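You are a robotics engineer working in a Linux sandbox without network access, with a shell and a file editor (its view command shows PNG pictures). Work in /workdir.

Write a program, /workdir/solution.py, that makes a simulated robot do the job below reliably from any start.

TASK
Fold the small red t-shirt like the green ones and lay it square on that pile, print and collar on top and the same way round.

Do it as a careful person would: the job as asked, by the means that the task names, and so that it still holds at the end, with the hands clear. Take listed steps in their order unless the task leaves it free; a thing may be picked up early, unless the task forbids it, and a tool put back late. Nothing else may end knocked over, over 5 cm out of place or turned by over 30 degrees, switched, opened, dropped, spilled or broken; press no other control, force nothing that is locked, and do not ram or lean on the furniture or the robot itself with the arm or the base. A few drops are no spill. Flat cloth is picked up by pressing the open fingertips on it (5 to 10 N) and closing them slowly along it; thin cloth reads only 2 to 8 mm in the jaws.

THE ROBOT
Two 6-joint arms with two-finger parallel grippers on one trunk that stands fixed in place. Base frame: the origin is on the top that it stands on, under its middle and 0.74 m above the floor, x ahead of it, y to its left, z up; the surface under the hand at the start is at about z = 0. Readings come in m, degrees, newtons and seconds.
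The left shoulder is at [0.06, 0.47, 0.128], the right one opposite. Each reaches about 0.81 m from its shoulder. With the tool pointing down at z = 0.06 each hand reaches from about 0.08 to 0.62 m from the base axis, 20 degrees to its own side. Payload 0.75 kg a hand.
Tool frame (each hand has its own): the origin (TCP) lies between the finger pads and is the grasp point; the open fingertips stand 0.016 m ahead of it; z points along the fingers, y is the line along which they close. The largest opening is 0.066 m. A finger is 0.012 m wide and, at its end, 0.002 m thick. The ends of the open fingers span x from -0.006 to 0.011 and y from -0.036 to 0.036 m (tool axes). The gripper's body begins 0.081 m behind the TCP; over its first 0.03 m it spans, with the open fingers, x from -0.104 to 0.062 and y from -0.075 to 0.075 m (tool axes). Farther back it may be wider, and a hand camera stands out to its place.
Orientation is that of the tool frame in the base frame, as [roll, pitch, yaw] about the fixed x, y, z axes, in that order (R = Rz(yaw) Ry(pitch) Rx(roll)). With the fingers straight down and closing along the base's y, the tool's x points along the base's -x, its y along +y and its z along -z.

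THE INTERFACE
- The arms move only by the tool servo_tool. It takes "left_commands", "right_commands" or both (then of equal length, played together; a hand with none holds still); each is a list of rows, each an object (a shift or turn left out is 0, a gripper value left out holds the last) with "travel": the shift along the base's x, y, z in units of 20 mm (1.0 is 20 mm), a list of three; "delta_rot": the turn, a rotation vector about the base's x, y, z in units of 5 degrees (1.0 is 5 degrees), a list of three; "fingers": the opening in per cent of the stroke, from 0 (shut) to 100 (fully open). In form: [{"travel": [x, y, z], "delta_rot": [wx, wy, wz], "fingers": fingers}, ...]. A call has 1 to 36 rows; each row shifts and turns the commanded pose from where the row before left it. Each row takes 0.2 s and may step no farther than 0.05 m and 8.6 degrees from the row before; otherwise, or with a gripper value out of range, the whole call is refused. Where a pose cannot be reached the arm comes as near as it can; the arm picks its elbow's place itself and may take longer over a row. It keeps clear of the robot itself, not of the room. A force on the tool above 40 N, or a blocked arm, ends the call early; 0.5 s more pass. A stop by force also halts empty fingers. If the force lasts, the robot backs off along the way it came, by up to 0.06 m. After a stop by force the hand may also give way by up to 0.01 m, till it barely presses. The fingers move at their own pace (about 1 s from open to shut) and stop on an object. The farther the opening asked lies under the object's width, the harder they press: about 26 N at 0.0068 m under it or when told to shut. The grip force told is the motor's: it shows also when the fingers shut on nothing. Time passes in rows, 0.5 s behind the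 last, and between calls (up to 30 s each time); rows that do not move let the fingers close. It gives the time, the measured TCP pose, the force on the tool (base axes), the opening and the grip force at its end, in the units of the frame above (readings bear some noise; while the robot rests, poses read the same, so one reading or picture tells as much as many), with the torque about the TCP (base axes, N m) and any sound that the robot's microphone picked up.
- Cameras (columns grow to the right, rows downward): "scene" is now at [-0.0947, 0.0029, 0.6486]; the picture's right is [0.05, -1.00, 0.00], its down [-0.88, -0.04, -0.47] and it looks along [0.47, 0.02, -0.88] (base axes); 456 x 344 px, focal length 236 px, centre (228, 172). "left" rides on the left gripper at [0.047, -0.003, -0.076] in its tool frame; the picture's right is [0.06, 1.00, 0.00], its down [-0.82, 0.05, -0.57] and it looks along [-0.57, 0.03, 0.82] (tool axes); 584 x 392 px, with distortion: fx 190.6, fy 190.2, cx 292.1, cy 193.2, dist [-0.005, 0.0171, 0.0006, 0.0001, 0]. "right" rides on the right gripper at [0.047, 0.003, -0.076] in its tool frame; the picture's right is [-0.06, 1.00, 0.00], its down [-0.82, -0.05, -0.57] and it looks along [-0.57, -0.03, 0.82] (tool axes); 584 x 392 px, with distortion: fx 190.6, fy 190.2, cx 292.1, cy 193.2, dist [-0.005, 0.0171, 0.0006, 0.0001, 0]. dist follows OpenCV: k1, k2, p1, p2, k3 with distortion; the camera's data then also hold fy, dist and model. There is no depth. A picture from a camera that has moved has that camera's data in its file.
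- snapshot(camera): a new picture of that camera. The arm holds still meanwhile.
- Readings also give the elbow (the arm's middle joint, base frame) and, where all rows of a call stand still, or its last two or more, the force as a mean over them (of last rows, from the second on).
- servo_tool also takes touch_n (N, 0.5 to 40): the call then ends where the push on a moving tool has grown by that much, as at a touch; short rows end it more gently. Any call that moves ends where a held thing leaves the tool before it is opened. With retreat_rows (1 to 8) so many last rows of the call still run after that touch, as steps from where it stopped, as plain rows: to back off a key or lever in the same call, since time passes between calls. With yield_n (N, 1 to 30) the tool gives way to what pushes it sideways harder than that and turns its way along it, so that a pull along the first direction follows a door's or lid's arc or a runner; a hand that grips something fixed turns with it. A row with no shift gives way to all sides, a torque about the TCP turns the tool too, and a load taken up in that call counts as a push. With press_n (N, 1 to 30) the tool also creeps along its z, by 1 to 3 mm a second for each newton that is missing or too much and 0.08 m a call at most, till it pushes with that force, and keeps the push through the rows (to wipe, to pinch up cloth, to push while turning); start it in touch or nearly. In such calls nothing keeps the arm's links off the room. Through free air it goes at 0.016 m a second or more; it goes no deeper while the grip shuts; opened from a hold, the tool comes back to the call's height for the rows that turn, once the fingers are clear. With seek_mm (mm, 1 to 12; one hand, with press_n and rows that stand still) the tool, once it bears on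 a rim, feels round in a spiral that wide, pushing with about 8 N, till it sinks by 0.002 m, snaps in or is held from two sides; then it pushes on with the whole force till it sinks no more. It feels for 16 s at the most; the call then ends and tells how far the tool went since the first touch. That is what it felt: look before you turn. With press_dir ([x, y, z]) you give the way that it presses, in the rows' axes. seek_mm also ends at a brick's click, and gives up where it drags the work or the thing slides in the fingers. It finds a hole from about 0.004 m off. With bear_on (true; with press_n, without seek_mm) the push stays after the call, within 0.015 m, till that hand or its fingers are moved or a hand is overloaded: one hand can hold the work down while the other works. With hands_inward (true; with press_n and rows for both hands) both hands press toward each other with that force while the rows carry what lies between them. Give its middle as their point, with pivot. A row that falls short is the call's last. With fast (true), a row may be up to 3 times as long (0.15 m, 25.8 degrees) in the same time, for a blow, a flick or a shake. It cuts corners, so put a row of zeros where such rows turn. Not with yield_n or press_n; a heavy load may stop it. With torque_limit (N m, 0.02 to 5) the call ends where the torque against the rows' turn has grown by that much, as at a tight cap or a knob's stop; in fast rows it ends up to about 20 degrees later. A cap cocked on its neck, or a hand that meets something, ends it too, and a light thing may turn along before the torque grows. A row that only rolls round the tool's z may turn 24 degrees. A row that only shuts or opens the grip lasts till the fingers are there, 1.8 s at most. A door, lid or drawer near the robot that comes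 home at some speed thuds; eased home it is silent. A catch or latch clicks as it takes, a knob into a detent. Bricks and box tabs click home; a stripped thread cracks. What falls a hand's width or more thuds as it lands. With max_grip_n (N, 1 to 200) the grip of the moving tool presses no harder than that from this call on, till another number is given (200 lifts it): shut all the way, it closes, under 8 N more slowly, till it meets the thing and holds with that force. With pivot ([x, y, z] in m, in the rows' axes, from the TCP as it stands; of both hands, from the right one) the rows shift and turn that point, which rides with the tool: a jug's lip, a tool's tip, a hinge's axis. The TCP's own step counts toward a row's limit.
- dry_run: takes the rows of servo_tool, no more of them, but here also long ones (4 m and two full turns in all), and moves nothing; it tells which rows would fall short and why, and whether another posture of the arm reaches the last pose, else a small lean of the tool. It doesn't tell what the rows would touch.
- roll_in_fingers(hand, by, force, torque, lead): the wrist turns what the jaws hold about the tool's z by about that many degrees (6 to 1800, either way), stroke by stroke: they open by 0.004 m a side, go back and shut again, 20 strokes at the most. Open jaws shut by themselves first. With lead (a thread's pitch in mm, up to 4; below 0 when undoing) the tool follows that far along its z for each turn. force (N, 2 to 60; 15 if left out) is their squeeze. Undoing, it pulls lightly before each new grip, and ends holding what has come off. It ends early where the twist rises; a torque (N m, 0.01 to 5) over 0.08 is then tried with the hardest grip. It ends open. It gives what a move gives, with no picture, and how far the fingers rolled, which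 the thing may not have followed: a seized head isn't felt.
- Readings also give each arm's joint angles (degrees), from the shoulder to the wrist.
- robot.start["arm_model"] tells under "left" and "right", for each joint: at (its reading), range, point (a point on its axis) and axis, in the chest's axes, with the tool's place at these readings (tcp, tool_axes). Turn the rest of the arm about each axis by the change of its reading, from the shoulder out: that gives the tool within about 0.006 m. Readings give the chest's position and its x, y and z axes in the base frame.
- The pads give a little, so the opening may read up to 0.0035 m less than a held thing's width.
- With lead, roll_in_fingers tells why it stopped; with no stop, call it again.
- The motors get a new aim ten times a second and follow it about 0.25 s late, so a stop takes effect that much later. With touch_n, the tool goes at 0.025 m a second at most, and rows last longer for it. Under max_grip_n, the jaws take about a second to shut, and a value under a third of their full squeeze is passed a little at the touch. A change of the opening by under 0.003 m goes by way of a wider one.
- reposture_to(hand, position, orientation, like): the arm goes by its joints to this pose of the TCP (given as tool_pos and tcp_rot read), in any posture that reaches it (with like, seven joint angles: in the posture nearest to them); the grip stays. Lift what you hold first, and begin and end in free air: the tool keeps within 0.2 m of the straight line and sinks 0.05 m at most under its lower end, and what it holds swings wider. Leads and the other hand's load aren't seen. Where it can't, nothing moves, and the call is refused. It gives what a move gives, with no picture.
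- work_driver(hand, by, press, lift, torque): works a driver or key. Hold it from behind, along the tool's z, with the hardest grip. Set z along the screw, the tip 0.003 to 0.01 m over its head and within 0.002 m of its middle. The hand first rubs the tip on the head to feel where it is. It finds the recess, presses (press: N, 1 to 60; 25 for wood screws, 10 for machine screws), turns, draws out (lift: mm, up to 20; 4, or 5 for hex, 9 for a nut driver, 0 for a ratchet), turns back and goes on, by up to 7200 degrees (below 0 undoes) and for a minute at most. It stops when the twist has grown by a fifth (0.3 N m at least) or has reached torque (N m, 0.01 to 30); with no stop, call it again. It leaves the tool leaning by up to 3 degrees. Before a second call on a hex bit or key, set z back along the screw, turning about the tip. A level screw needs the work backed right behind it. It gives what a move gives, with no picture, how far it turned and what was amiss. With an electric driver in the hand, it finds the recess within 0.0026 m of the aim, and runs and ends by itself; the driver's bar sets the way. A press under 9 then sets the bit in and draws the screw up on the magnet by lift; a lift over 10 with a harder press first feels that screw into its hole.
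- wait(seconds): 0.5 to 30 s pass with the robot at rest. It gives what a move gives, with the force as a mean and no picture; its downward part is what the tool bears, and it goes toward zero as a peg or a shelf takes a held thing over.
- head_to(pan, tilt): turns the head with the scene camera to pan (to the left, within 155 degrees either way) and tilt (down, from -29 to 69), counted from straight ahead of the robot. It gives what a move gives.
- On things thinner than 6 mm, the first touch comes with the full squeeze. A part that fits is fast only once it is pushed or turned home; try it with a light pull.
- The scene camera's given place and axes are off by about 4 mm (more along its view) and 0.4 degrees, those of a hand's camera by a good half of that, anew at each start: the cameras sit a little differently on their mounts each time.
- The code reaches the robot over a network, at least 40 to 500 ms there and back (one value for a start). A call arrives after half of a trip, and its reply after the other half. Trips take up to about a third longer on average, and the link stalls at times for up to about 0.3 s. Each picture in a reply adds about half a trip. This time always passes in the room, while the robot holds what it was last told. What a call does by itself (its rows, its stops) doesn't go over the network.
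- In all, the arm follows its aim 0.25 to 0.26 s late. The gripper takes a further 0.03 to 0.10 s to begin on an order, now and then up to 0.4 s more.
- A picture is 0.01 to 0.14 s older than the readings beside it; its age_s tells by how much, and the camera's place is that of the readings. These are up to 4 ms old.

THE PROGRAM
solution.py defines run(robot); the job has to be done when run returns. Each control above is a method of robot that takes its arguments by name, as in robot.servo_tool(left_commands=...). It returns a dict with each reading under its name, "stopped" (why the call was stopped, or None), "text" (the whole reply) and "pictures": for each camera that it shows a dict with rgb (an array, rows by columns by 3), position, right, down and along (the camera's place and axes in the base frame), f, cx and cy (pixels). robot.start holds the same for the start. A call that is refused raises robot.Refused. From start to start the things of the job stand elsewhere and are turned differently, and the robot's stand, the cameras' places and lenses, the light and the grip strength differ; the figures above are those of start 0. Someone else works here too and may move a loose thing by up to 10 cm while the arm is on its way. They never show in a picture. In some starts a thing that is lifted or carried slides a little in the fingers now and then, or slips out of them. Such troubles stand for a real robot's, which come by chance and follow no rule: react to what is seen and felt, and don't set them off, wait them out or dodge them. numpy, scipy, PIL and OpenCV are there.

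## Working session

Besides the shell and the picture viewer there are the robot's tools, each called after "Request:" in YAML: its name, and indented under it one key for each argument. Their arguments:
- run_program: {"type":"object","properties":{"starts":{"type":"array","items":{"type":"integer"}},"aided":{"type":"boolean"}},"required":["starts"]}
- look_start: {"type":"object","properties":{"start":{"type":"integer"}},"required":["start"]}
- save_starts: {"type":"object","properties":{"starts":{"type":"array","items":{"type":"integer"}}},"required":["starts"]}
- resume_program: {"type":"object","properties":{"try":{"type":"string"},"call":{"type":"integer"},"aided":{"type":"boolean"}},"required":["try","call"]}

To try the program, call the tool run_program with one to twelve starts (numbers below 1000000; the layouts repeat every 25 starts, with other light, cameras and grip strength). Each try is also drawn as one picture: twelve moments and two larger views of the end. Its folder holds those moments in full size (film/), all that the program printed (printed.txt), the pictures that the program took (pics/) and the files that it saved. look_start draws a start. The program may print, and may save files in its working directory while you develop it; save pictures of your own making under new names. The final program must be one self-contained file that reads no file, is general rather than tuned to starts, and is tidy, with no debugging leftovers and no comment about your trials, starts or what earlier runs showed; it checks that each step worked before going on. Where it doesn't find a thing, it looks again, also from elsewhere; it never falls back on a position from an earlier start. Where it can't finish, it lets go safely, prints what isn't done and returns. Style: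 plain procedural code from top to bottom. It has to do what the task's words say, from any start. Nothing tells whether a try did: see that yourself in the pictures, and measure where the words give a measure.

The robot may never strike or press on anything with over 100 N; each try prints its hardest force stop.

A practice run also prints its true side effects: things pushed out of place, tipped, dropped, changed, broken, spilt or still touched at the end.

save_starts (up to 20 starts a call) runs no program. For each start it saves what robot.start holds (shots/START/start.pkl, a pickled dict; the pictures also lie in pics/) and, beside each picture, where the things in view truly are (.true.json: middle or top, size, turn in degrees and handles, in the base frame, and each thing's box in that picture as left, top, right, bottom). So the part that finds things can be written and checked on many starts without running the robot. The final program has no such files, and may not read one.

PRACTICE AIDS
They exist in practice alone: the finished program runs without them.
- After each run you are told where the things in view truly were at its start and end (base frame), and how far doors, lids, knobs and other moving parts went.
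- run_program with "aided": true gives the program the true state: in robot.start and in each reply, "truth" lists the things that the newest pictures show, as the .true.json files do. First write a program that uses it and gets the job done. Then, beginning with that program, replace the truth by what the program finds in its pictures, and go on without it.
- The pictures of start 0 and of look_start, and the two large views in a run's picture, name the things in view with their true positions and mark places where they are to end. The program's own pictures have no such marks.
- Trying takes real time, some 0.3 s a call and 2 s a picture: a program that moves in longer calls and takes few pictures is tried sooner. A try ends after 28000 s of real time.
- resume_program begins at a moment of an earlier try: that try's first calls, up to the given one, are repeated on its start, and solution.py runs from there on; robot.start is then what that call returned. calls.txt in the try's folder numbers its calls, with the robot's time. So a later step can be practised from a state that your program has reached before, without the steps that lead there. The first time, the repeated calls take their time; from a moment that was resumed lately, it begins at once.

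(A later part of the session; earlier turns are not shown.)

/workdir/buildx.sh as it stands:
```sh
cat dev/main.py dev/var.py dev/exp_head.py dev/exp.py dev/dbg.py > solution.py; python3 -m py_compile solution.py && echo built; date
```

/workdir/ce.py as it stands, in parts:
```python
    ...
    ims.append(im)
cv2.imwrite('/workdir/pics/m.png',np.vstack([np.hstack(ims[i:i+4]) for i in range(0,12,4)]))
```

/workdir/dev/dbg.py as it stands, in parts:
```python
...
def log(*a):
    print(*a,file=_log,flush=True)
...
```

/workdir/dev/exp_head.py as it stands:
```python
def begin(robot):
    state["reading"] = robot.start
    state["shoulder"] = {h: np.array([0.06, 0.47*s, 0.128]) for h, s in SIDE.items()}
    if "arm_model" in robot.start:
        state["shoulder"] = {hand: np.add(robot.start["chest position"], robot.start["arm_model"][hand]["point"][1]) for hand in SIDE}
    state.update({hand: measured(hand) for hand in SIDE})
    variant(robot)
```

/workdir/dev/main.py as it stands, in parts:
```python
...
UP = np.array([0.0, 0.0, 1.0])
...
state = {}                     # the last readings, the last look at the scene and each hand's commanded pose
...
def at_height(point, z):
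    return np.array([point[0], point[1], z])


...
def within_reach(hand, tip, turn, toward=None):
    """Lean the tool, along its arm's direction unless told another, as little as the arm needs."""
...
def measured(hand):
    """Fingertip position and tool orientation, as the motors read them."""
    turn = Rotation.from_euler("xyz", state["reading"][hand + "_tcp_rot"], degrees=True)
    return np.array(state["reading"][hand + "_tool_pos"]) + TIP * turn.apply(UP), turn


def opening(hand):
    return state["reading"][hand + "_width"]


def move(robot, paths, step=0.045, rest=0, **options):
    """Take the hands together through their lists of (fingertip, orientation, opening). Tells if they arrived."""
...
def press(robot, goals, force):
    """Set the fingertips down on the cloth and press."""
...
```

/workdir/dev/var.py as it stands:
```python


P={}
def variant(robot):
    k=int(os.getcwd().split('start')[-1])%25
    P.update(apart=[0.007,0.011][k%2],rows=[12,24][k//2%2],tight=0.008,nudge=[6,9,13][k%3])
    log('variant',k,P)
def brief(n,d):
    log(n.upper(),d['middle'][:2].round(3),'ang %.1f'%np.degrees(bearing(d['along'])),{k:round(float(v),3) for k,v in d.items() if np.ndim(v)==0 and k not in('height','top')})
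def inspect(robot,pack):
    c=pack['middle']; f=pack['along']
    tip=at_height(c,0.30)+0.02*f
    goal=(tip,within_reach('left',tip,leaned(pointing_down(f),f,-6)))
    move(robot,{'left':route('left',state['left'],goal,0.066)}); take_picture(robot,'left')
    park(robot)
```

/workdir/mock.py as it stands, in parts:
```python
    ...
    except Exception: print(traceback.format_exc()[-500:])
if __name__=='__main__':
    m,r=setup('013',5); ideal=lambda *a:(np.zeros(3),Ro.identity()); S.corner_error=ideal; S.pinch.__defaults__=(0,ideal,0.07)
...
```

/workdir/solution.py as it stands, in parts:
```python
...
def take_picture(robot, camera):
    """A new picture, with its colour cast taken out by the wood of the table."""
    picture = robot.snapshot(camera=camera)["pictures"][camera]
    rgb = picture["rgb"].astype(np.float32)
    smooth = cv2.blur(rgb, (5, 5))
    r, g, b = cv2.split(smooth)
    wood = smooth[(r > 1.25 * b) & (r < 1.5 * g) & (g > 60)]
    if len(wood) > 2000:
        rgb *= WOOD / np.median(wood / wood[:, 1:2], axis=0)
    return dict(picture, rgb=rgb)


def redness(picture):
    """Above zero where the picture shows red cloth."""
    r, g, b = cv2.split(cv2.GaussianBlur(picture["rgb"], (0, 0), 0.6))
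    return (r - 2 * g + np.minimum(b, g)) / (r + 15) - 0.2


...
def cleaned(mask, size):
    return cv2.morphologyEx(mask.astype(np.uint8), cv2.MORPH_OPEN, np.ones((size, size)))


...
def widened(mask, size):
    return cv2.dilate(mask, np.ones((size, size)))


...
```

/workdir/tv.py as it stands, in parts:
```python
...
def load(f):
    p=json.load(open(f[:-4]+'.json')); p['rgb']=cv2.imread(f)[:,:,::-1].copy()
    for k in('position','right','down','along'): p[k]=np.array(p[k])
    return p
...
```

View /workdir/runs/033_start17/film.png

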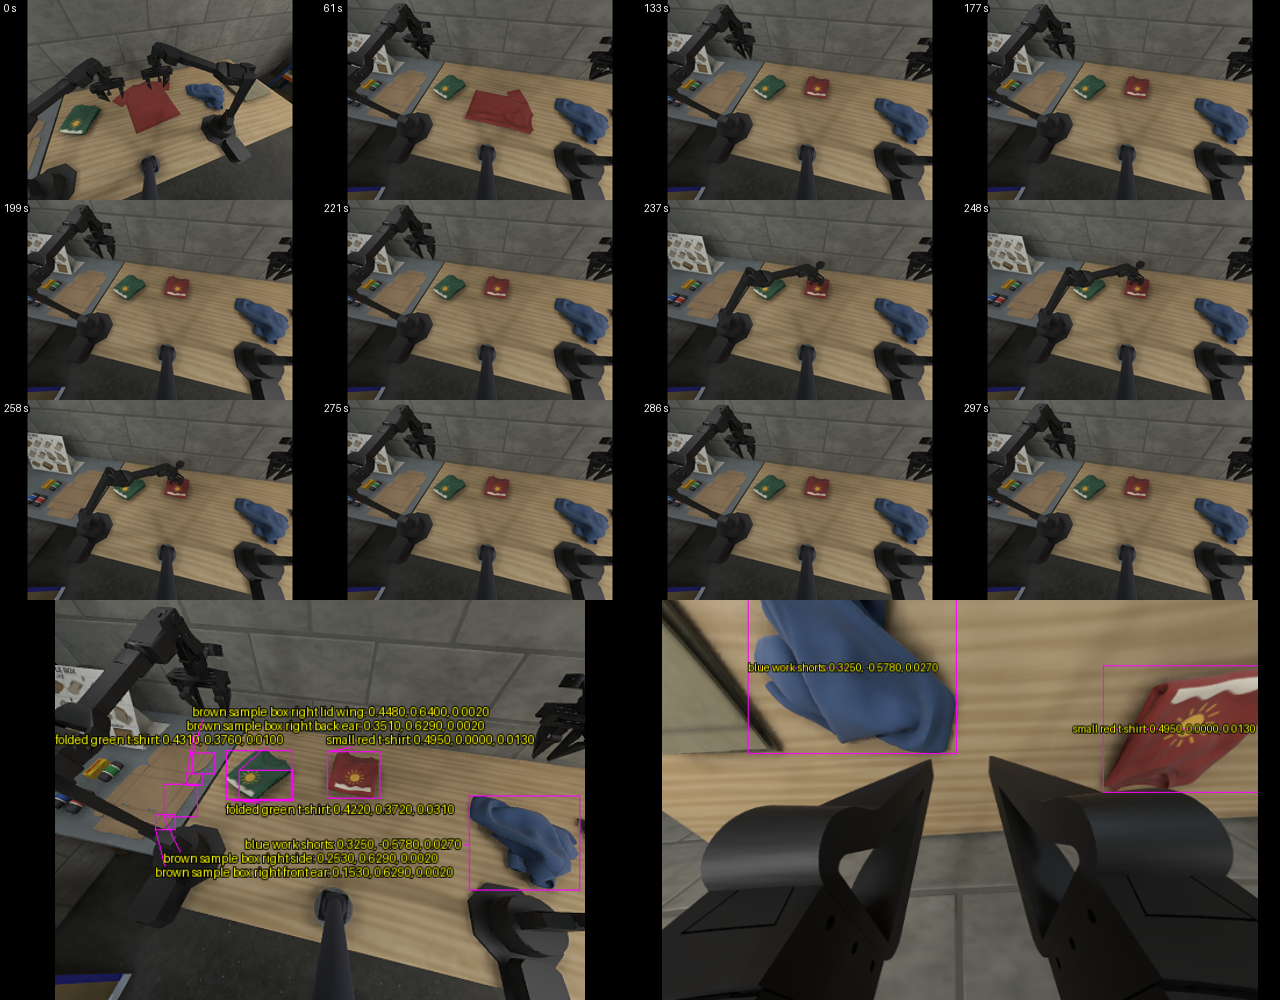

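```bash
cd /workdir && cat rect.py && cat > sm.py <<'EOF'
import sys, json, glob, numpy as np, cv2
sys.path.insert(0,'dev')
import importlib.util
spec=importlib.util.spec_from_file_location('sol','solution.py'); S=importlib.util.module_from_spec(spec); spec.loader.exec_module(S)
class R:
    def __init__(s,f): s.f=f
    def snapshot(s,camera):
        j=json.load(open(s.f.replace('.png','.json')))
        p={k:(np.array(v) if isinstance(v,list) else v) for k,v in j.items()}
        p['rgb']=cv2.imread(s.f)[:,:,::-1]
        return {'pictures':{camera:p}}
def pic(f): return S.take_picture(R(f),'scene')
if __name__=='__main__':
    d=sys.argv[1]
    a,b=pic(d+'/pics/%s_scene.png'%sys.argv[2]),pic(d+'/pics/%s_scene.png'%sys.argv[3])
    before,now=(S.cleaned(S.redness(p)>0,3) for p in (a,b))
    stray=now>S.widened(before,5)
    print(stray.sum(),before.sum())
    im=np.hstack([a['rgb'],b['rgb']]).clip(0,255).astype(np.uint8)
    im2=im.copy(); im2[np.hstack([before,now])>0]=(255,255,0); im2[:,456:][stray]=(0,255,255)
    cv2.imwrite('pics/m.png',cv2.resize(np.vstack([im,im2])[:,:,::-1],None,fx=1.4,fy=1.4))
EOF
ls runs/033_start17/pics | grep png | tr '\n' ' '; cat runs/033_start17/pics/107_scene.json; python3 sm.py runs/033_start17 107 109
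```

```text
import numpy as np,cv2,pickle
def project(p,P):
    d=np.asarray(P,float)-np.asarray(p['position'])
    z=d@np.asarray(p['along']); z=np.where(z>1e-3,z,1e-3)
    x=d@np.asarray(p['right'])/z; y=d@np.asarray(p['down'])/z
    if 'dist' in p:
        k1,k2,p1,p2,k3=p['dist']; r=x*x+y*y; g=1+k1*r+k2*r*r+k3*r**3
        x,y=x*g+2*p1*x*y+p2*(r+2*x*x),y*g+p1*(r+2*y*y)+2*p2*x*y
    return np.stack([p['cx']+p['f']*x,p['cy']+p.get('fy',p['f'])*y],-1)
def top(p,z=0,x0=0.0,x1=0.75,y0=-0.5,y1=0.7,res=0.001):
    xs=np.arange(x1,x0,-res); ys=np.arange(y1,y0,-res)
    Y,X=np.meshgrid(ys,xs)
    uv=project(p,np.stack([X,Y,np.full_like(X,z)],-1)).astype(np.float32)
    return cv2.remap(p['rgb'],uv[...,0],uv[...,1],cv2.INTER_CUBIC)
000_left.png 000_right.png 000_scene.png 006_scene.png 007_scene.png 009_scene.png 018_scene.png 020_scene.png 021_right.png 022_left.png 029_scene.png 037_scene.png 039_scene.png 047_scene.png 049_scene.png 050_right.png 051_left.png 056_scene.png 064_scene.png 065_scene.png 067_scene.png 077_scene.png 079_scene.png 080_left.png 081_right.png 088_scene.png 095_scene.png 096_scene.png 097_scene.png 098_scene.png 099_scene.png 101_scene.png 105_scene.png 106_scene.png 107_scene.png 109_scene.png 113_scene.png 114_scene.png 115_scene.png 117_scene.png 121_scene.png 122_scene.png 123_scene.png 125_scene.png 129_scene.png 130_scene.png 131_scene.png 133_scene.png 137_scene.png 138_scene.png 139_scene.png 141_scene.png 145_scene.png 146_scene.png 147_scene.png 149_scene.png 153_scene.png 154_scene.png 155_scene.png 157_scene.png 161_scene.png 162_scene.png 163_scene.png 165_scene.png 169_scene.png 170_scene.png 171_scene.png 173_scene.png 177_scene.png 178_scene.png 179_scene.png 181_scene.png 185_scene.png 186_scene.png 187_scene.png 189_scene.png 193_scene.png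 194_scene.png 195_scene.png 197_scene.png 201_scene.png 202_scene.png 203_scene.png 205_scene.png 209_scene.png 210_scene.png 211_scene.png 213_scene.png {"position": [-0.0889, 0.015, 0.6565], "right": [0.2062, -0.9785, 0.0], "down": [-0.8024, -0.1691, -0.5723], "along": [0.56, 0.118, -0.82], "f": 180.1, "cx": 228.0, "cy": 172.0, "age_s": 0.114}105 1038
```

View /workdir/pics/m.png

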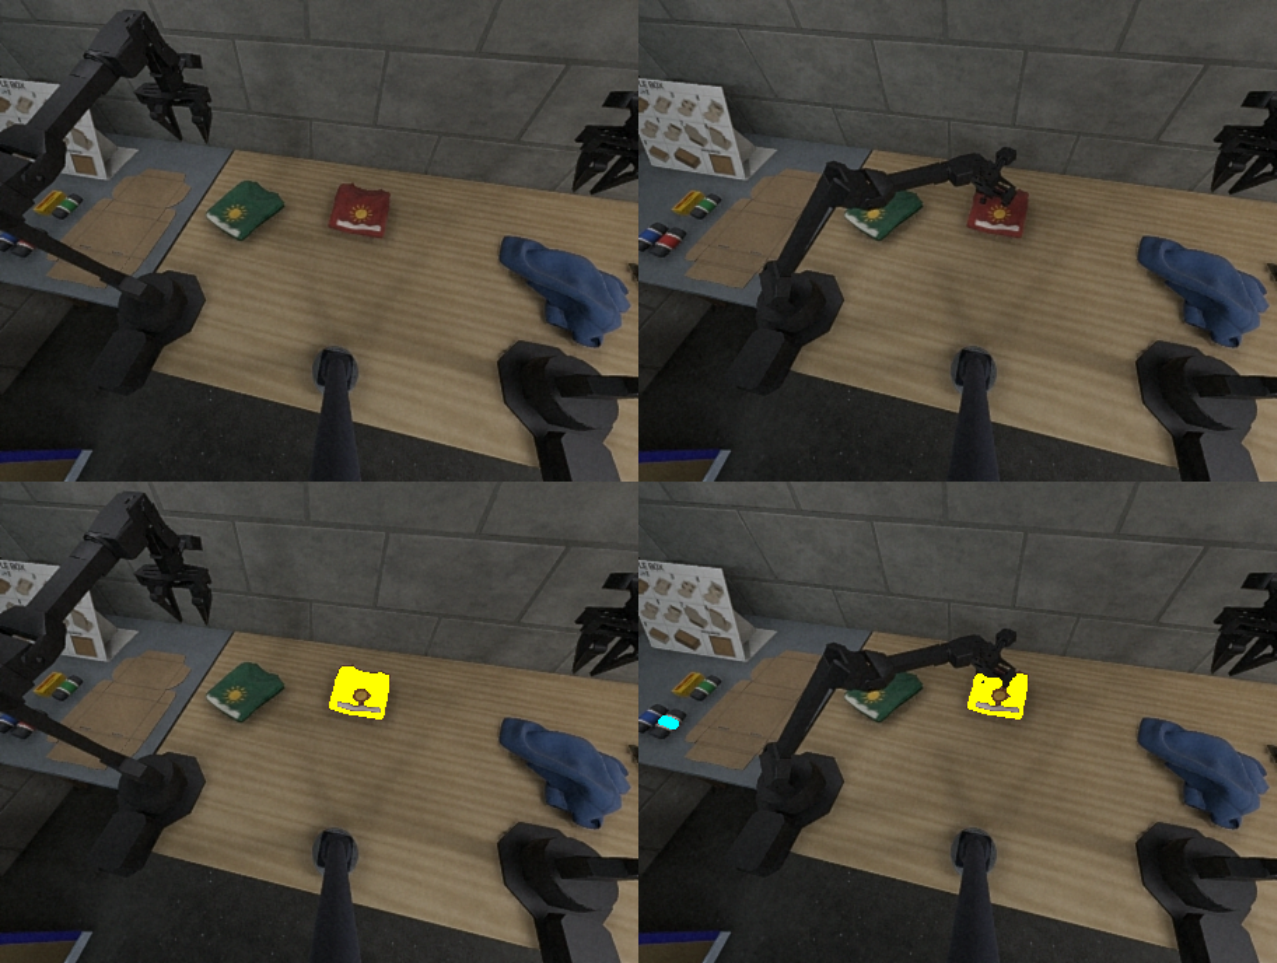

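View /workdir/runs/033_start18/film.png

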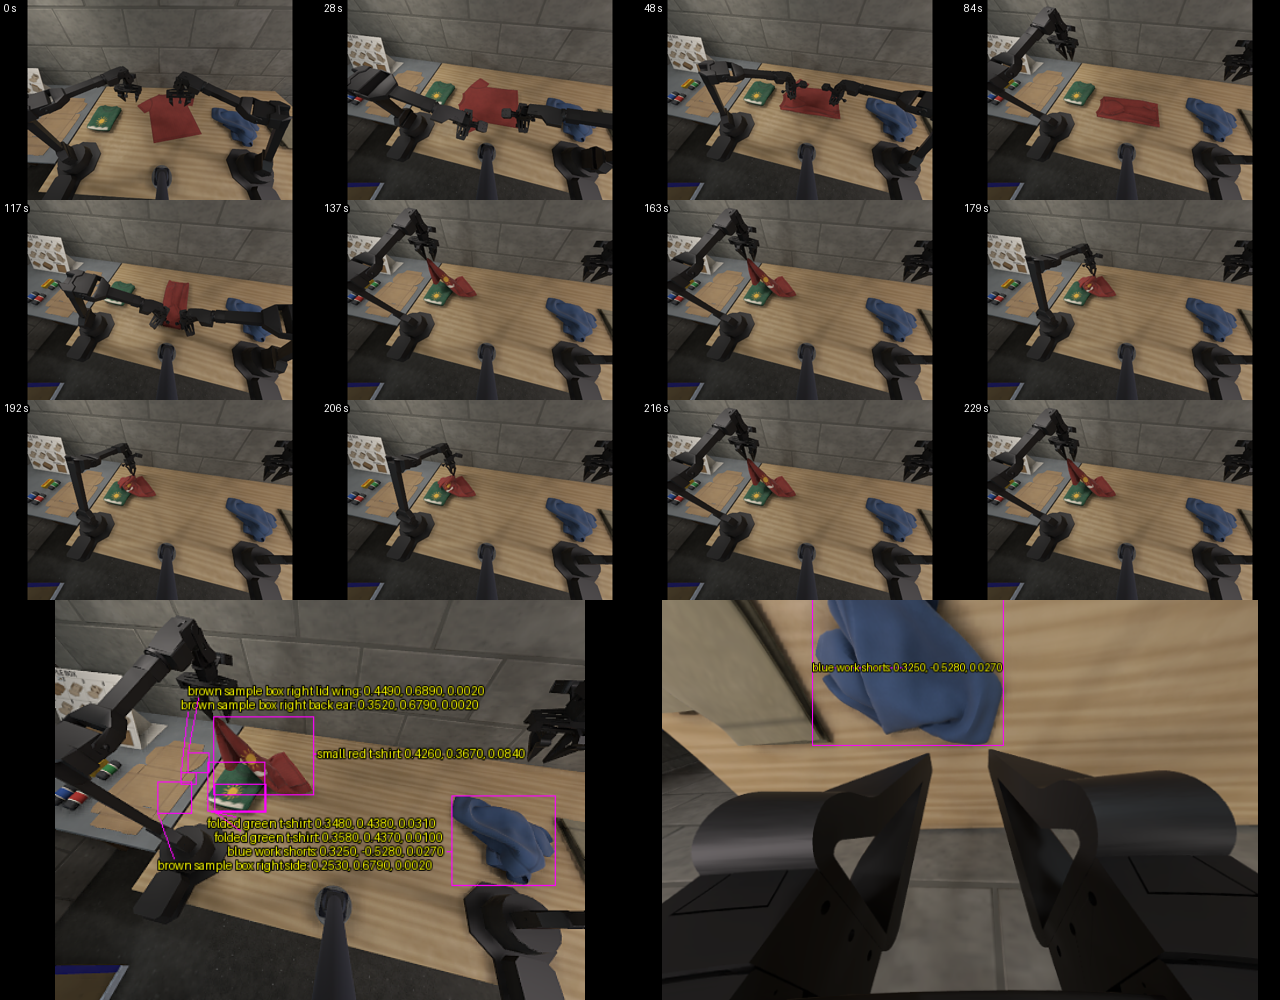

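```bash
cd /workdir && cat runs/033_start18/printed.txt; tail -45 runs/033_start18/calls.txt | tr '\n' ';'; echo; ls runs/033_start18/pics | grep png | tr '\n' ' '; ls runs/033_start18/film
```

```text
Not done: laying it on the pile (the folded shirt does not come onto the pile).
124 181.4 s servo_tool;125 182.1 s reposture_to;126 182.9 s reposture_to;127 182.9 s snapshot;128 185.5 s servo_tool;129 185.5 s snapshot;130 187.9 s servo_tool;131 188.7 s reposture_to;132 189.5 s reposture_to;133 189.6 s snapshot;134 192.1 s servo_tool;135 192.1 s snapshot;136 194.7 s servo_tool;137 195.5 s reposture_to;138 196.3 s reposture_to;139 196.3 s snapshot;140 198.9 s servo_tool;141 198.9 s snapshot;142 201.5 s servo_tool;143 202.3 s reposture_to;144 203.1 s reposture_to;145 203.1 s snapshot;146 205.6 s servo_tool;147 205.7 s snapshot;148 208.1 s servo_tool;149 208.8 s reposture_to;150 209.6 s reposture_to;151 209.7 s snapshot;152 212.1 s servo_tool;153 212.2 s snapshot;154 214.6 s servo_tool;155 215.4 s reposture_to;156 216.1 s reposture_to;157 216.2 s snapshot;158 218.7 s servo_tool;159 218.8 s snapshot;160 221.2 s servo_tool;161 221.9 s reposture_to;162 222.7 s reposture_to;163 222.8 s snapshot;164 225.2 s servo_tool;165 225.3 s snapshot;166 227.7 s servo_tool;167 228.5 s reposture_to;168 229.2 s reposture_to;
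000_left.png 000_right.png 000_scene.png 006_scene.png 007_scene.png 009_scene.png 018_scene.png 020_scene.png 021_left.png 022_right.png 027_scene.png 035_scene.png 037_scene.png 045_scene.png 047_scene.png 048_left.png 049_right.png 054_scene.png 062_scene.png 063_scene.png 065_scene.png 074_scene.png 076_scene.png 077_left.png 078_right.png 084_scene.png 091_scene.png 092_scene.png 093_scene.png 095_scene.png 099_scene.png 101_scene.png 105_scene.png 107_scene.png 111_scene.png 113_scene.png 117_scene.png 119_scene.png 123_scene.png 125_scene.png 129_scene.png 131_scene.png 135_scene.png 137_scene.png 141_scene.png 143_scene.png 147_scene.png 149_scene.png 153_scene.png 155_scene.png 159_scene.png 161_scene.png 165_scene.png 167_scene.png 171_scene.png 173_scene.png 177_scene.png 179_scene.png 00_0s.png
01_28s.png
02_48s.png
03_84s.png
04_117s.png
05_137s.png
06_163s.png
07_179s.png
08_192s.png
09_206s.png
10_216s.png
11_229s.png
```

```bash
cd /workdir && sed -n 66,86p runs/033_start18/calls.txt | tr '\n' ';'; echo; cat build.sh buildx.sh dev/exp_head.py dev/exp.py; ls dev; ls runs | grep 126
```

```text
66 106.5 s snapshot;67 108.3 s servo_tool;68 109.1 s servo_tool;69 109.8 s servo_tool;70 117.2 s servo_tool;71 117.3 s snapshot;72 121.7 s servo_tool;73 124.0 s servo_tool;74 128.2 s servo_tool;75 129.0 s reposture_to;76 129.7 s reposture_to;77 129.8 s snapshot;78 129.9 s snapshot;79 130.1 s snapshot;80 132.7 s servo_tool;81 132.8 s snapshot;82 135.2 s servo_tool;83 136.0 s reposture_to;84 136.8 s reposture_to;85 136.8 s snapshot;86 139.3 s servo_tool;
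cat dev/main.py dev/var.py dev/dbg.py > solution.py; python3 -m py_compile solution.py && echo built; date
cat dev/main.py dev/var.py dev/exp_head.py dev/exp.py dev/dbg.py > solution.py; python3 -m py_compile solution.py && echo built; date


def begin(robot):
    state["reading"] = robot.start
    state["shoulder"] = {h: np.array([0.06, 0.47*s, 0.128]) for h, s in SIDE.items()}
    if "arm_model" in robot.start:
        state["shoulder"] = {hand: np.add(robot.start["chest position"], robot.start["arm_model"][hand]["point"][1]) for hand in SIDE}
    state.update({hand: measured(hand) for hand in SIDE})
    variant(robot)
def run(robot):
    begin(robot)
    print(flaws_of(*stack(robot, heading(-0.2))))
base.py
base_v8.py
dbg.py
e1.py
e2.py
exp.py
exp_head.py
fold.py
fold_v2.py
fold_v3.py
fold_v4.py
fold_v5.py
fold_v6.py
fold_v7.py
fold_v8.py
lib0.py
main.py
main_025.py
main_027.py
main_030.py
main_031.py
main_033.py
main_before_final.py
t_flip.py
var.py
020_start126
021_start126
022_start126
023_start126
```

```bash
cd /workdir && cat dev/dbg.py dev/var.py; cat runs/02[123]_start126/printed.txt | head -40; cat > dev/exp.py <<'EOF'
def run(robot):
    begin(robot)
    print(opening("left"), state["reading"]["left_finger_force"], measured("left")[0], opening("right"))
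    for cam in ("left", "right", "scene"):
        robot.snapshot(camera=cam)
    tip, turn = state["left"]
    move(robot, {"left": [(tip, turn, 0.066)] * 4})
    robot.snapshot(camera="left")
    move(robot, {"left": [(tip, turn, 0.0)] * 6})
    print(opening("left"))
    robot.snapshot(camera="left")
    move(robot, {"left": [(tip, turn, 0.03)] * 4})
    robot.snapshot(camera="left")
    move(robot, {"left": [(tip + 0.04 * UP, turn, 0.03)]})
    robot.snapshot(camera="left")
EOF
sh buildx.sh
```

```text
# ---- development only
import os, time, pickle
_log=open('log.txt','w'); _t0=time.time(); _n=[0]; _rec=[]
def log(*a):
    print(*a,file=_log,flush=True)
class _Spy:
    def __init__(s,r): s._r=r; s.start=r.start; s.Refused=r.Refused
    def __getattr__(s,n):
        f=getattr(s._r,n)
        def g(**k):
            r=f(**k); _n[0]+=1
            ex=[l for l in r['text'].split('\n') if not l.startswith(('left','right','chest','head','clock','taken','stops so'))]
            m='#%d %s t=%s real=%d'%(_n[0],n,r.get('clock'),time.time()-_t0)
            if n=='snapshot':
                m+=' '+k['camera']; _rec.append((_n[0],k['camera'],r['pictures'][k['camera']],{a:b for a,b in state['reading'].items() if a!='pictures'},r.get('truth')))
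            for h in SIDE:
                if h+'_commands' in k or k.get('hand')==h:
                    R=Rotation.from_euler('xyz',r[h+'_tcp_rot'],degrees=True); tip=np.array(r[h+'_tool_pos'])+TIP*R.apply(UP)
                    m+=' | %s n=%d tip %s lag %s F %s w %.1f'%(h[0],len(k.get(h+'_commands',[])),np.round(tip*1000).astype(int),np.round((tip-state[h][0])*1000).astype(int),r[h+'_contact_force'],r[h+'_width']*1000)
            log(m,*ex)
            return r
        return g
_run=run
def run(robot):
    log(os.getcwd())
    try: _run(_Spy(robot))
    except Exception:
        import traceback; log(traceback.format_exc()); print(traceback.format_exc()[-300:])
    finally: pickle.dump(_rec,open('rec.pkl','wb'))


P={}
def variant(robot):
    k=int(os.getcwd().split('start')[-1])%25
    P.update(apart=[0.007,0.011][k%2],rows=[12,24][k//2%2],tight=0.008,nudge=[6,9,13][k%3])
    log('variant',k,P)
def brief(n,d):
    log(n.upper(),d['middle'][:2].round(3),'ang %.1f'%np.degrees(bearing(d['along'])),{k:round(float(v),3) for k,v in d.items() if np.ndim(v)==0 and k not in('height','top')})
def inspect(robot,pack):
    c=pack['middle']; f=pack['along']
    tip=at_height(c,0.30)+0.02*f
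    goal=(tip,within_reach('left',tip,leaned(pointing_down(f),f,-6)))
    move(robot,{'left':route('left',state['left'],goal,0.066)}); take_picture(robot,'left')
    park(robot)
built
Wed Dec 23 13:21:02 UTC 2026
```

Request:
resume_program:
  try: "033_start18"
  call: 73

```text
start 18: the program ran to its end; ended at 132 s after 11 calls; force stops 0; side effects: child shirt is still touched; picture: runs/034_start18/film.png
truly, at the start (base frame, m): small red t-shirt middle [0.44, -0.052, 0.002], its own corners (two of the hem, then the upper outer ends) [[0.253, -0.267, 0.002], [0.177, 0.058, 0.002], [0.494, 0.22, 0.003], [0.609, -0.271, 0.003]], the middle of its top edge [0.637, -0.005, 0.002], 100% lying open; folded green t-shirt middle [0.348, 0.438, 0.031], turned -93.0 degrees; folded green t-shirt middle [0.358, 0.437, 0.01], turned -96.0 degrees
truly, at the end (base frame, m): small red t-shirt middle [0.494, 0.01, 0.016], its own corners (two of the hem, then the upper outer ends) [[0.569, 0.034, 0.009], [0.585, -0.052, 0.009], [0.528, 0.053, 0.027], [0.516, -0.026, 0.005]], the middle of its top edge [0.597, 0.039, 0.057], 29% lying open; folded green t-shirt middle [0.348, 0.438, 0.031], turned -93.0 degrees; folded green t-shirt middle [0.358, 0.437, 0.01], turned -96.0 degrees
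truly, parts that move: brown sample box right back ear turns from 90 (shut) to 0 (open) degrees: 0 at the start, 0 to 0 on the way, 0 at the end; brown sample box right lid wing turns from 90 (shut) to 0 (open) degrees: 0 at the start, 0 to 0 on the way, 0 at the end; brown sample box right side turns from 90 (shut) to 0 (open) degrees: 0 at the start, 0 to 0 on the way, 0 at the end
0.0296 0.3 [0.58042024 0.10711581 0.05562947] 0.0304
0.0021
```

```bash
cd /workdir && ls runs/034_start18/pics | grep png | tr '\n' ' '; cat runs/034_start18/log.txt; cat > mont.py <<'EOF'
import sys,cv2,numpy as np
cols=int(sys.argv[1]); sc=float(sys.argv[2]); ims=[]
for f in sys.argv[3:]:
    im=cv2.resize(cv2.imread(f),(int(584*sc),int(392*sc)),interpolation=cv2.INTER_CUBIC)
    im=(255*(im/255.)**0.7).astype(np.uint8)
    cv2.putText(im,f.split('/')[1][4:]+' '+f.split('/')[-1][:-4],(4,16),0,0.5,(255,255,255),1); ims.append(im)
while len(ims)%cols: ims.append(np.zeros_like(ims[0]))
cv2.imwrite('pics/m.png',np.vstack([np.hstack(ims[i:i+cols]) for i in range(0,len(ims),cols)]))
EOF
python3 mont.py 2 1.2 $(ls runs/034_start18/pics/*left.png | tail -5) $(ls runs/034_start18/pics/*right.png | tail -1)
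```

```text
095_left.png 096_right.png 097_scene.png 099_left.png 101_left.png 103_left.png 106_left.png /workdir/runs/034_start18
variant 18 {'apart': 0.007, 'rows': 24, 'tight': 0.008, 'nudge': 6}
#1 snapshot t=None real=383 left
#2 snapshot t=None real=385 right
#3 snapshot t=None real=386 scene
#4 servo_tool t=126.1 real=397 | l n=4 tip [580 107  56] lag [-1  0  0] F [6.9, -3.6, -0.8] w 65.6
#5 snapshot t=None real=399 left
#6 servo_tool t=128.8 real=415 | l n=6 tip [578 107  56] lag [-2  0  0] F [7.3, -4.0, 0.2] w 2.1
#7 snapshot t=None real=417 left
#8 servo_tool t=130.6 real=428 | l n=4 tip [579 108  55] lag [-2  1  0] F [8.8, -4.6, 0.0] w 30.1
#9 snapshot t=None real=429 left
#10 servo_tool t=131.5 real=435 | l n=1 tip [579 107  91] lag [-2 -1 -5] F [0.7, -1.1, -1.8] w 30.1
#11 snapshot t=None real=437 left
```

View /workdir/pics/m.png

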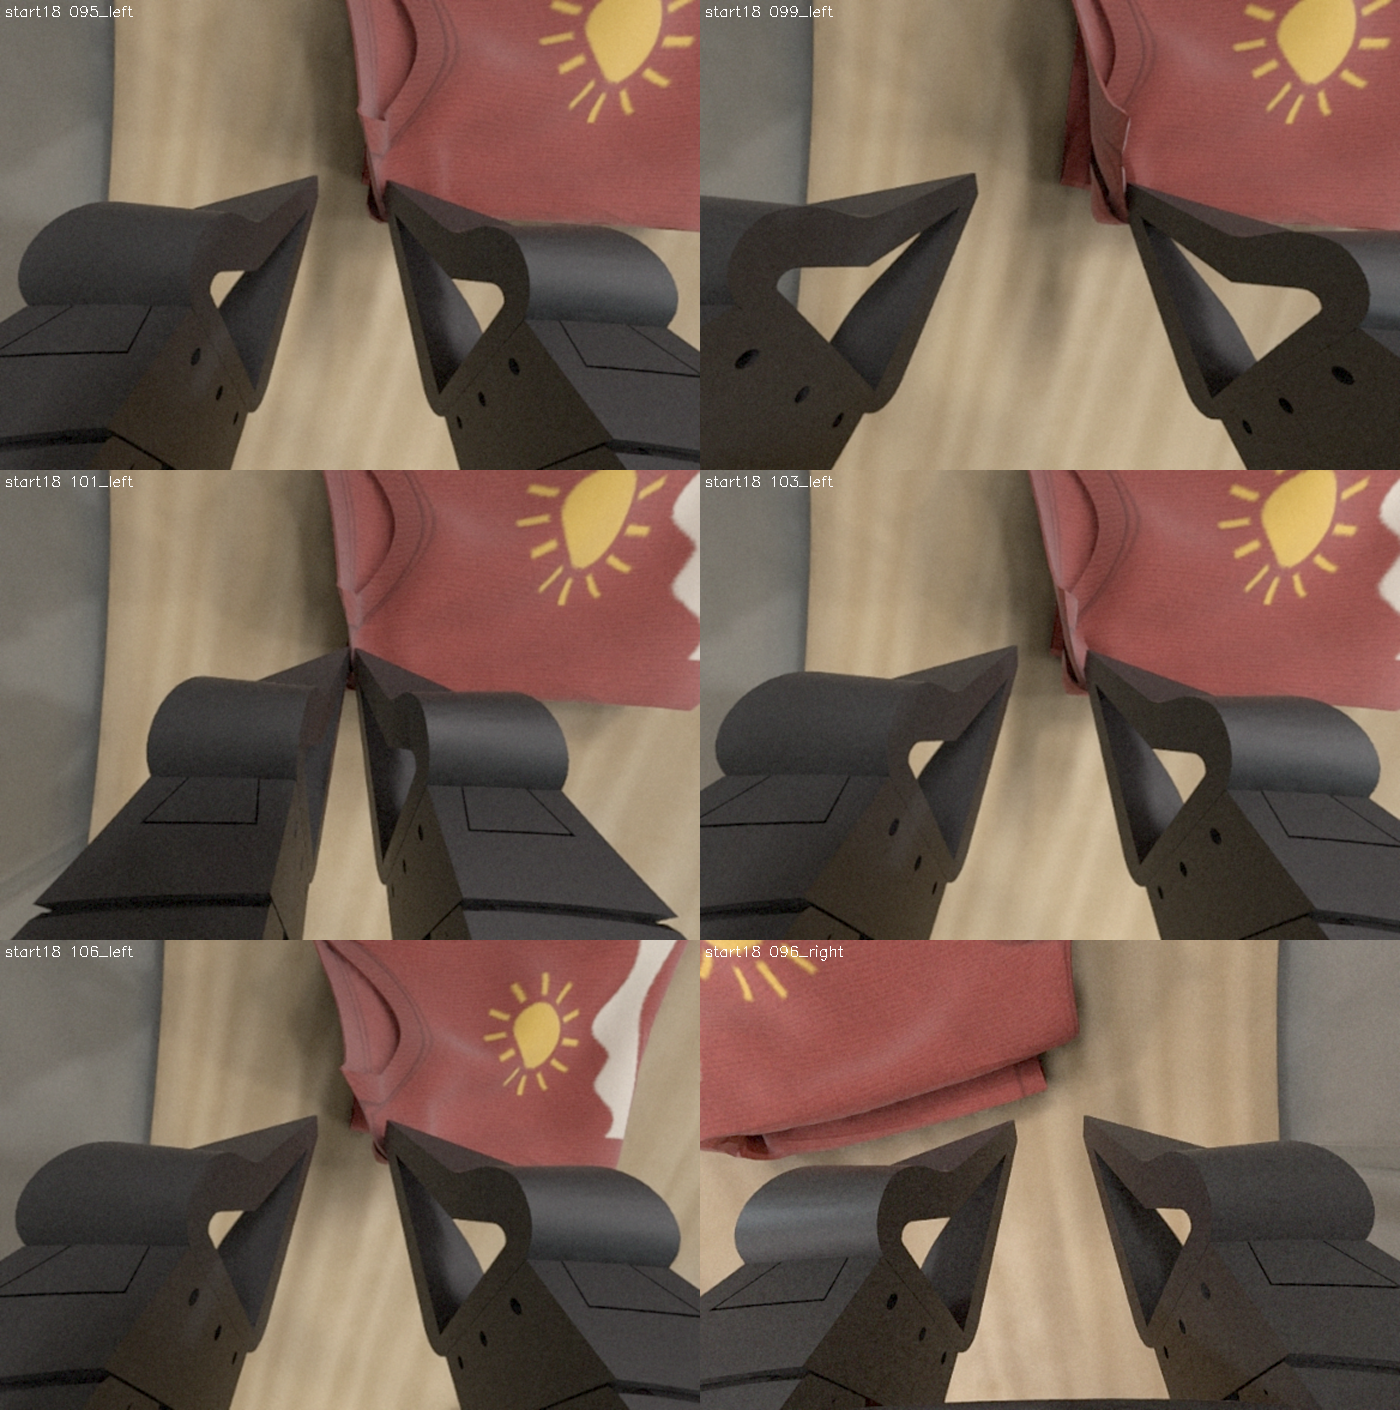

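```bash
cd /workdir && for r in 021 022 023; do echo == $r; cut -c1-230 runs/${r}_start126/log.txt | head -30; sed -n '/^def begin/,/development only/p' runs/${r}_start126/solution.py | tail -n +8; done; grep -n "PINCH\|radius" runs/020_start126/log.txt; sed -n 60,80p runs/020_start126/calls.txt | tr '\n' ';'
```

```text
== 021
/workdir/runs/021_start126
variant 1 {'apart': 0.011, 'rows': 12, 'tight': 0.008, 'nudge': 9}
#1 snapshot t=None real=382 right
#2 snapshot t=None real=385 left
#3 snapshot t=None real=387 scene
#4 servo_tool t=132.2 real=463 | l n=4 tip [590  82  26] lag [-1  1 -6] F [0.1, -0.4, 1.1] w 30.4 | r n=4 tip [590 -71  25] lag [ 1 -1 -4] F [-4.4, -1.9, 1.4] w 30.0
#5 snapshot t=None real=466 right
#6 snapshot t=None real=468 left
#7 snapshot t=None real=469 scene
#8 servo_tool t=133.6 real=476 | l n=2 tip [587  95  32] lag [ -1   1 -22] F [10.0, -5.3, -1.3] w 30.4 | r n=2 tip [587 -83  31] lag [  2  -1 -19] F [8.9, 5.4, -0.9] w 30.0
#9 snapshot t=None real=478 right
#10 snapshot t=None real=480 left
#11 snapshot t=None real=481 scene
#12 servo_tool t=135.2 real=491 | l n=2 tip [584 112  61] lag [  1   0 -21] F [9.5, -4.5, -0.3] w 30.4 | r n=2 tip [ 582 -100   62] lag [  2   1 -18] F [9.8, 5.2, -0.5] w 30.0
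#13 snapshot t=None real=493 right
#14 snapshot t=None real=495 left
#15 snapshot t=None real=497 scene
#16 servo_tool t=137.4 real=509 | l n=4 tip [583 113  60] lag [ -1   1 -22] F [2.9, -1.0, -1.5] w 65.9 | r n=4 tip [ 581 -100   63] lag [  1   0 -18] F [6.2, 2.9, -1.6] w 65.9
#17 snapshot t=None real=510 right
#18 snapshot t=None real=512 left
#19 snapshot t=None real=514 scene
def run(robot):
    begin(robot)
    def look():
        for c in ('right','left','scene'): take_picture(robot,c)
    look()
    move(robot,{h:[(*state[h],w) for w in (0.012,0.024,0.03,0.03)] for h in SIDE}); look()
    move(robot,{h:[(state[h][0]-0.025*state[h][1].apply(UP),state[h][1],None)] for h in SIDE},step=0.015); look()
    move(robot,{h:[(state[h][0]-0.035*state[h][1].apply(UP),state[h][1],None)] for h in SIDE},step=0.02); look()
    move(robot,{h:[(*state[h],w) for w in (0.045,0.06,0.066,0.066)] for h in SIDE}); look()


# ---- development only
== 022
/workdir/runs/022_start126
variant 1 {'apart': 0.011, 'rows': 12, 'tight': 0.008, 'nudge': 9}
#1 servo_tool t=132.3 real=124 | l n=7 tip [583 110  60] lag [  0  -2 -23] F [8.5, -5.5, -1.3] w 30.4 | r n=7 tip [ 583 -100   64] lag [  2   0 -17] F [8.5, 4.3, -1.2] w 30.0
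#2 snapshot t=None real=127 right
#3 snapshot t=None real=130 scene
#4 servo_tool t=134.4 real=142 | r n=2 tip [ 580 -100   63] lag [  0   0 -18] F [9.0, 5.2, 0.1] w 29.6
#5 snapshot t=None real=144 right
#6 snapshot t=None real=145 scene
#7 servo_tool t=136.7 real=156 | r n=7 tip [586 -98  85] lag [6 2 4] F [2.1, 1.3, 2.1] w 29.6
#8 snapshot t=None real=158 right
#9 snapshot t=None real=159 scene
#10 servo_tool t=138.2 real=165 | l n=3 tip [565 -12  58] lag [ -4  -2 -10] F [-7.8, 4.5, -0.1] w 8.6
#11 servo_tool t=140.3 real=178 | l n=5 tip [570 -12  15] lag [ 1 -2  0] F [2.7, -3.4, 3.9] w 7.0
#12 servo_tool t=141.1 real=185 | l n=1 tip [570 -13  14] lag [ 1 -3  5] F [1.4, -1.6, 5.4] w 7.0
#13 servo_tool t=141.9 real=191 | l n=1 tip [571 -13  14] lag [ 2 -3  8] F [-3.9, 3.3, 8.5] w 7.0
#14 snapshot t=None real=193 right
#15 snapshot t=None real=195 scene
#16 servo_tool t=143.0 real=201 | r n=1 tip [ 586 -108   76] lag [  6   4 -17] F [9.2, 5.3, -1.9] w 29.6
#17 snapshot t=None real=203 right
#18 snapshot t=None real=205 scene
#19 servo_tool t=144.1 real=212 | r n=1 tip [ 581 -115   86] lag [  0   9 -19] F [9.9, 7.0, -2.3] w 29.6
#20 snapshot t=None real=214 right
#21 snapshot t=None real=216 scene
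#22 servo_tool t=145.2 real=225 | r n=1 tip [ 575 -120   96] lag [ -6  16 -21] F [9.3, 8.5, -2.7] w 29.6
#23 snapshot t=None real=228 right
#24 snapshot t=None real=231 scene
#25 servo_tool t=146.3 real=243 | r n=1 tip [ 578 -135  109] lag [ -3  13 -20] F [9.7, 6.7, -2.8] w 29.6
#26 snapshot t=None real=245 right
#27 snapshot t=None real=247 scene
#28 servo_tool t=147.6 real=255 | l n=2 tip [565  -9  55] lag [ -4   1 -33] F [0.1, -0.2, -1.6] w 7.0
def run(robot):
    begin(robot)
    def look():
        for c in ('right','scene'): take_picture(robot,c)
    home={h:state[h] for h in SIDE}
    let_go(robot,SIDE); look()
    h='right'; tip,turn=state[h]
    move(robot,{h:[(tip,turn,w) for w in (0,0.03)]}); look()
    robot.servo_tool(right_commands=[{'travel':[0,0,2.5]},{'travel':[0,0,-2.5]}]*3+[{}],fast=True); look()
    # pin with the left hand
    spot=at_height(home[h][0],0.008)+np.array([-0.02,0.06,0])
    t=within_reach('left',spot,home['left'][1])
    move(robot,{'left':[(spot+0.06*UP,t,0.008)]})
    press(robot,{'left':(spot,t)},8); look()
    for k in range(4):
        tip=tip+np.array([0,-0.012,0.012]); move(robot,{h:[(tip,within_reach(h,tip,turn),None)]}); look()
    move(robot,{'left':[(spot+0.08*UP,t,0.008)]}); look()


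# ---- development only
== 023
/workdir/runs/023_start126
variant 1 {'apart': 0.011, 'rows': 12, 'tight': 0.008, 'nudge': 9}
#1 snapshot t=None real=316 right
#2 snapshot t=None real=318 left
#3 servo_tool t=111.9 real=325 | l n=2 tip [180  76   6] lag [-1  3 -8] F [-0.5, -0.5, -1.2] w 30.0 | r n=2 tip [174 -70   8] lag [-1 -3 -8] F [-0.2, -0.7, -2.0] w 29.6
#4 snapshot t=None real=326 right
#5 snapshot t=None real=328 left
#6 servo_tool t=113.0 real=332 | l n=1 tip [181  76  25] lag [ 1  4 -9] F [0.4, 0.0, -2.7] w 30.0 | r n=1 tip [174 -71  25] lag [ -1  -4 -10] F [-1.3, -0.4, -2.7] w 30.0
#7 snapshot t=None real=334 right
#8 snapshot t=None real=336 left
#9 servo_tool t=114.2 real=340 | l n=1 tip [181  74  67] lag [ 1  2 -7] F [0.2, 0.0, -3.1] w 30.0 | r n=1 tip [176 -69  63] lag [  1  -1 -12] F [0.3, 1.3, -2.9] w 30.0
#10 snapshot t=None real=341 right
#11 snapshot t=None real=343 left
def run(robot):
    begin(robot)
    def look():
        for c in ('right','left'): take_picture(robot,c)
    look()
    move(robot,{h:[(state[h][0]+0.004*UP,state[h][1],0.015),(state[h][0]+0.008*UP,state[h][1],0.03)] for h in SIDE}); look()
    move(robot,{h:[(state[h][0]+0.02*UP,state[h][1],None)] for h in SIDE}); look()
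    move(robot,{h:[(state[h][0]+0.04*UP,state[h][1],None)] for h in SIDE}); look()


# ---- development only
35:PINCH [2.7, 2.3] of [49, 38] 0
38:radius 0.135
39:radius 0.044
72:PINCH [2.3, 2.3] of [46, 41] 0
75:radius 0.148
76:radius 0.061
115:PINCH [2.3, 3.1] of [43, 41] 0
118:radius 0.205
119:radius 0.208
60 99.9 s reposture_to;61 100.7 s reposture_to;62 100.8 s snapshot;63 105.1 s servo_tool;64 105.2 s snapshot;65 105.3 s snapshot;66 105.5 s snapshot;67 107.4 s servo_tool;68 108.2 s servo_tool;69 110.6 s servo_tool;70 111.9 s servo_tool;71 112.7 s servo_tool;72 113.5 s servo_tool;73 114.3 s servo_tool;74 115.9 s servo_tool;75 116.0 s snapshot;76 120.1 s servo_tool;77 120.2 s snapshot;78 132.3 s servo_tool;79 136.5 s servo_tool;80 137.4 s reposture_to;
```

```bash
cd /workdir && python3 mont.py 3 0.8 $(ls runs/022_start126/pics/*right.png | tail -9) $(ls runs/023_start126/pics/*right.png | tail -3)
```

```text
(no output)
```

View /workdir/pics/m.png

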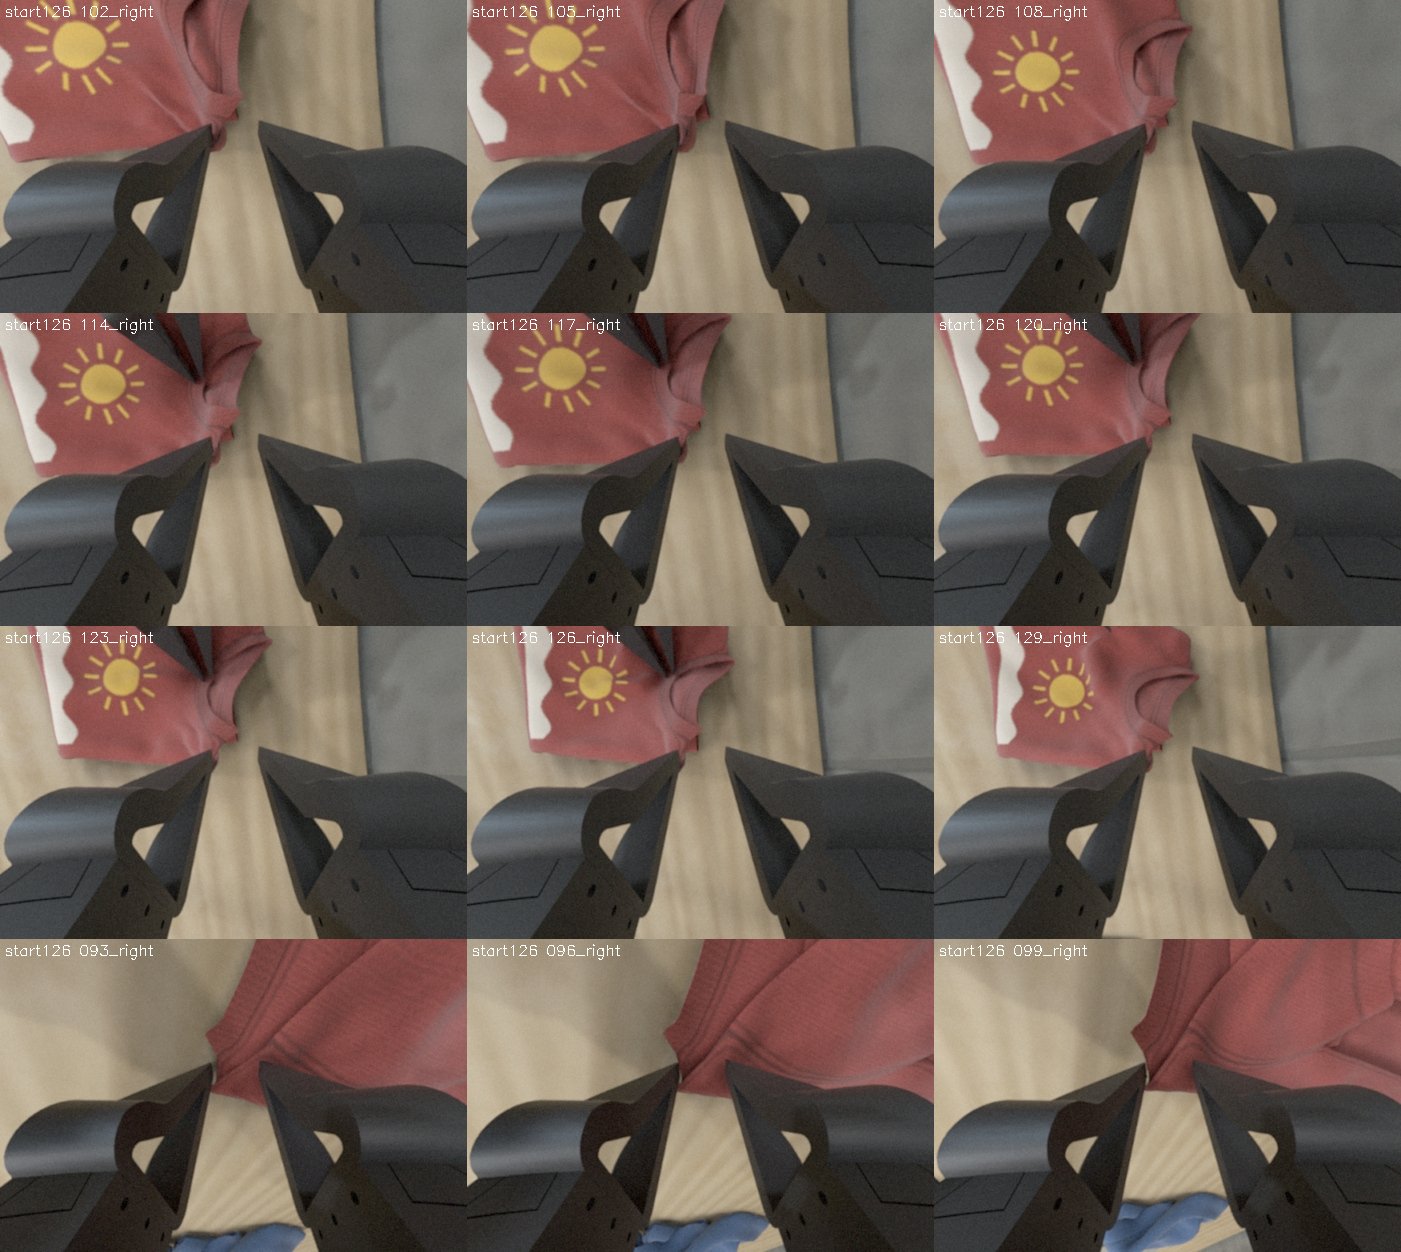

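```bash
cd /workdir && cat > dev/exp.py <<'EOF'
def run(robot):
    begin(robot)
    tip, turn = state["left"]
    log(tip, turn.as_matrix().round(2), state["right"][0], state["right"][1].as_matrix().round(2))
    low = tip + 0.045 * turn.apply(UP)
    low[2] = 0.025
    move(robot, {"left": [(low, turn, 0.03)]})
    robot.snapshot(camera="left")
    spot = at_height(low, 0.008) + np.array([-0.045, -0.04, 0])
    t = within_reach("right", spot, state["right"][1])
    move(robot, {"right": [(spot + 0.05 * UP, t, 0.02)]})
    press(robot, {"right": (spot, t)}, 18)
    robot.snapshot(camera="left")
    for k in range(6):
        low = low + np.array([0.008, 0.010, 0])
        move(robot, {"left": [(low, within_reach("left", low, turn), None)]})
        robot.snapshot(camera="left")
    move(robot, {"right": [(spot + 0.08 * UP, t, None)]})
    robot.snapshot(camera="left")
EOF
sh buildx.sh
```

```text
built
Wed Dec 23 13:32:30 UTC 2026
```

Request:
resume_program:
  try: "033_start18"
  call: 73

```text
start 18: the program ran to its end; ended at 140 s after 27 calls; force stops 0; side effects: child shirt is still touched; picture: runs/035_start18/film.png
truly, at the start (base frame, m): small red t-shirt middle [0.44, -0.052, 0.002], its own corners (two of the hem, then the upper outer ends) [[0.253, -0.267, 0.002], [0.177, 0.058, 0.002], [0.494, 0.22, 0.003], [0.609, -0.271, 0.003]], the middle of its top edge [0.637, -0.005, 0.002], 100% lying open; folded green t-shirt middle [0.348, 0.438, 0.031], turned -93.0 degrees; folded green t-shirt middle [0.358, 0.437, 0.01], turned -96.0 degrees
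truly, at the end (base frame, m): small red t-shirt middle [0.524, 0.039, 0.012], its own corners (two of the hem, then the upper outer ends) [[0.598, 0.066, 0.009], [0.615, -0.02, 0.009], [0.555, 0.076, 0.014], [0.544, 0.003, 0.005]], the middle of its top edge [0.637, 0.074, 0.007], 31% lying open; folded green t-shirt middle [0.348, 0.438, 0.031], turned -93.0 degrees; folded green t-shirt middle [0.358, 0.437, 0.01], turned -96.0 degrees
```

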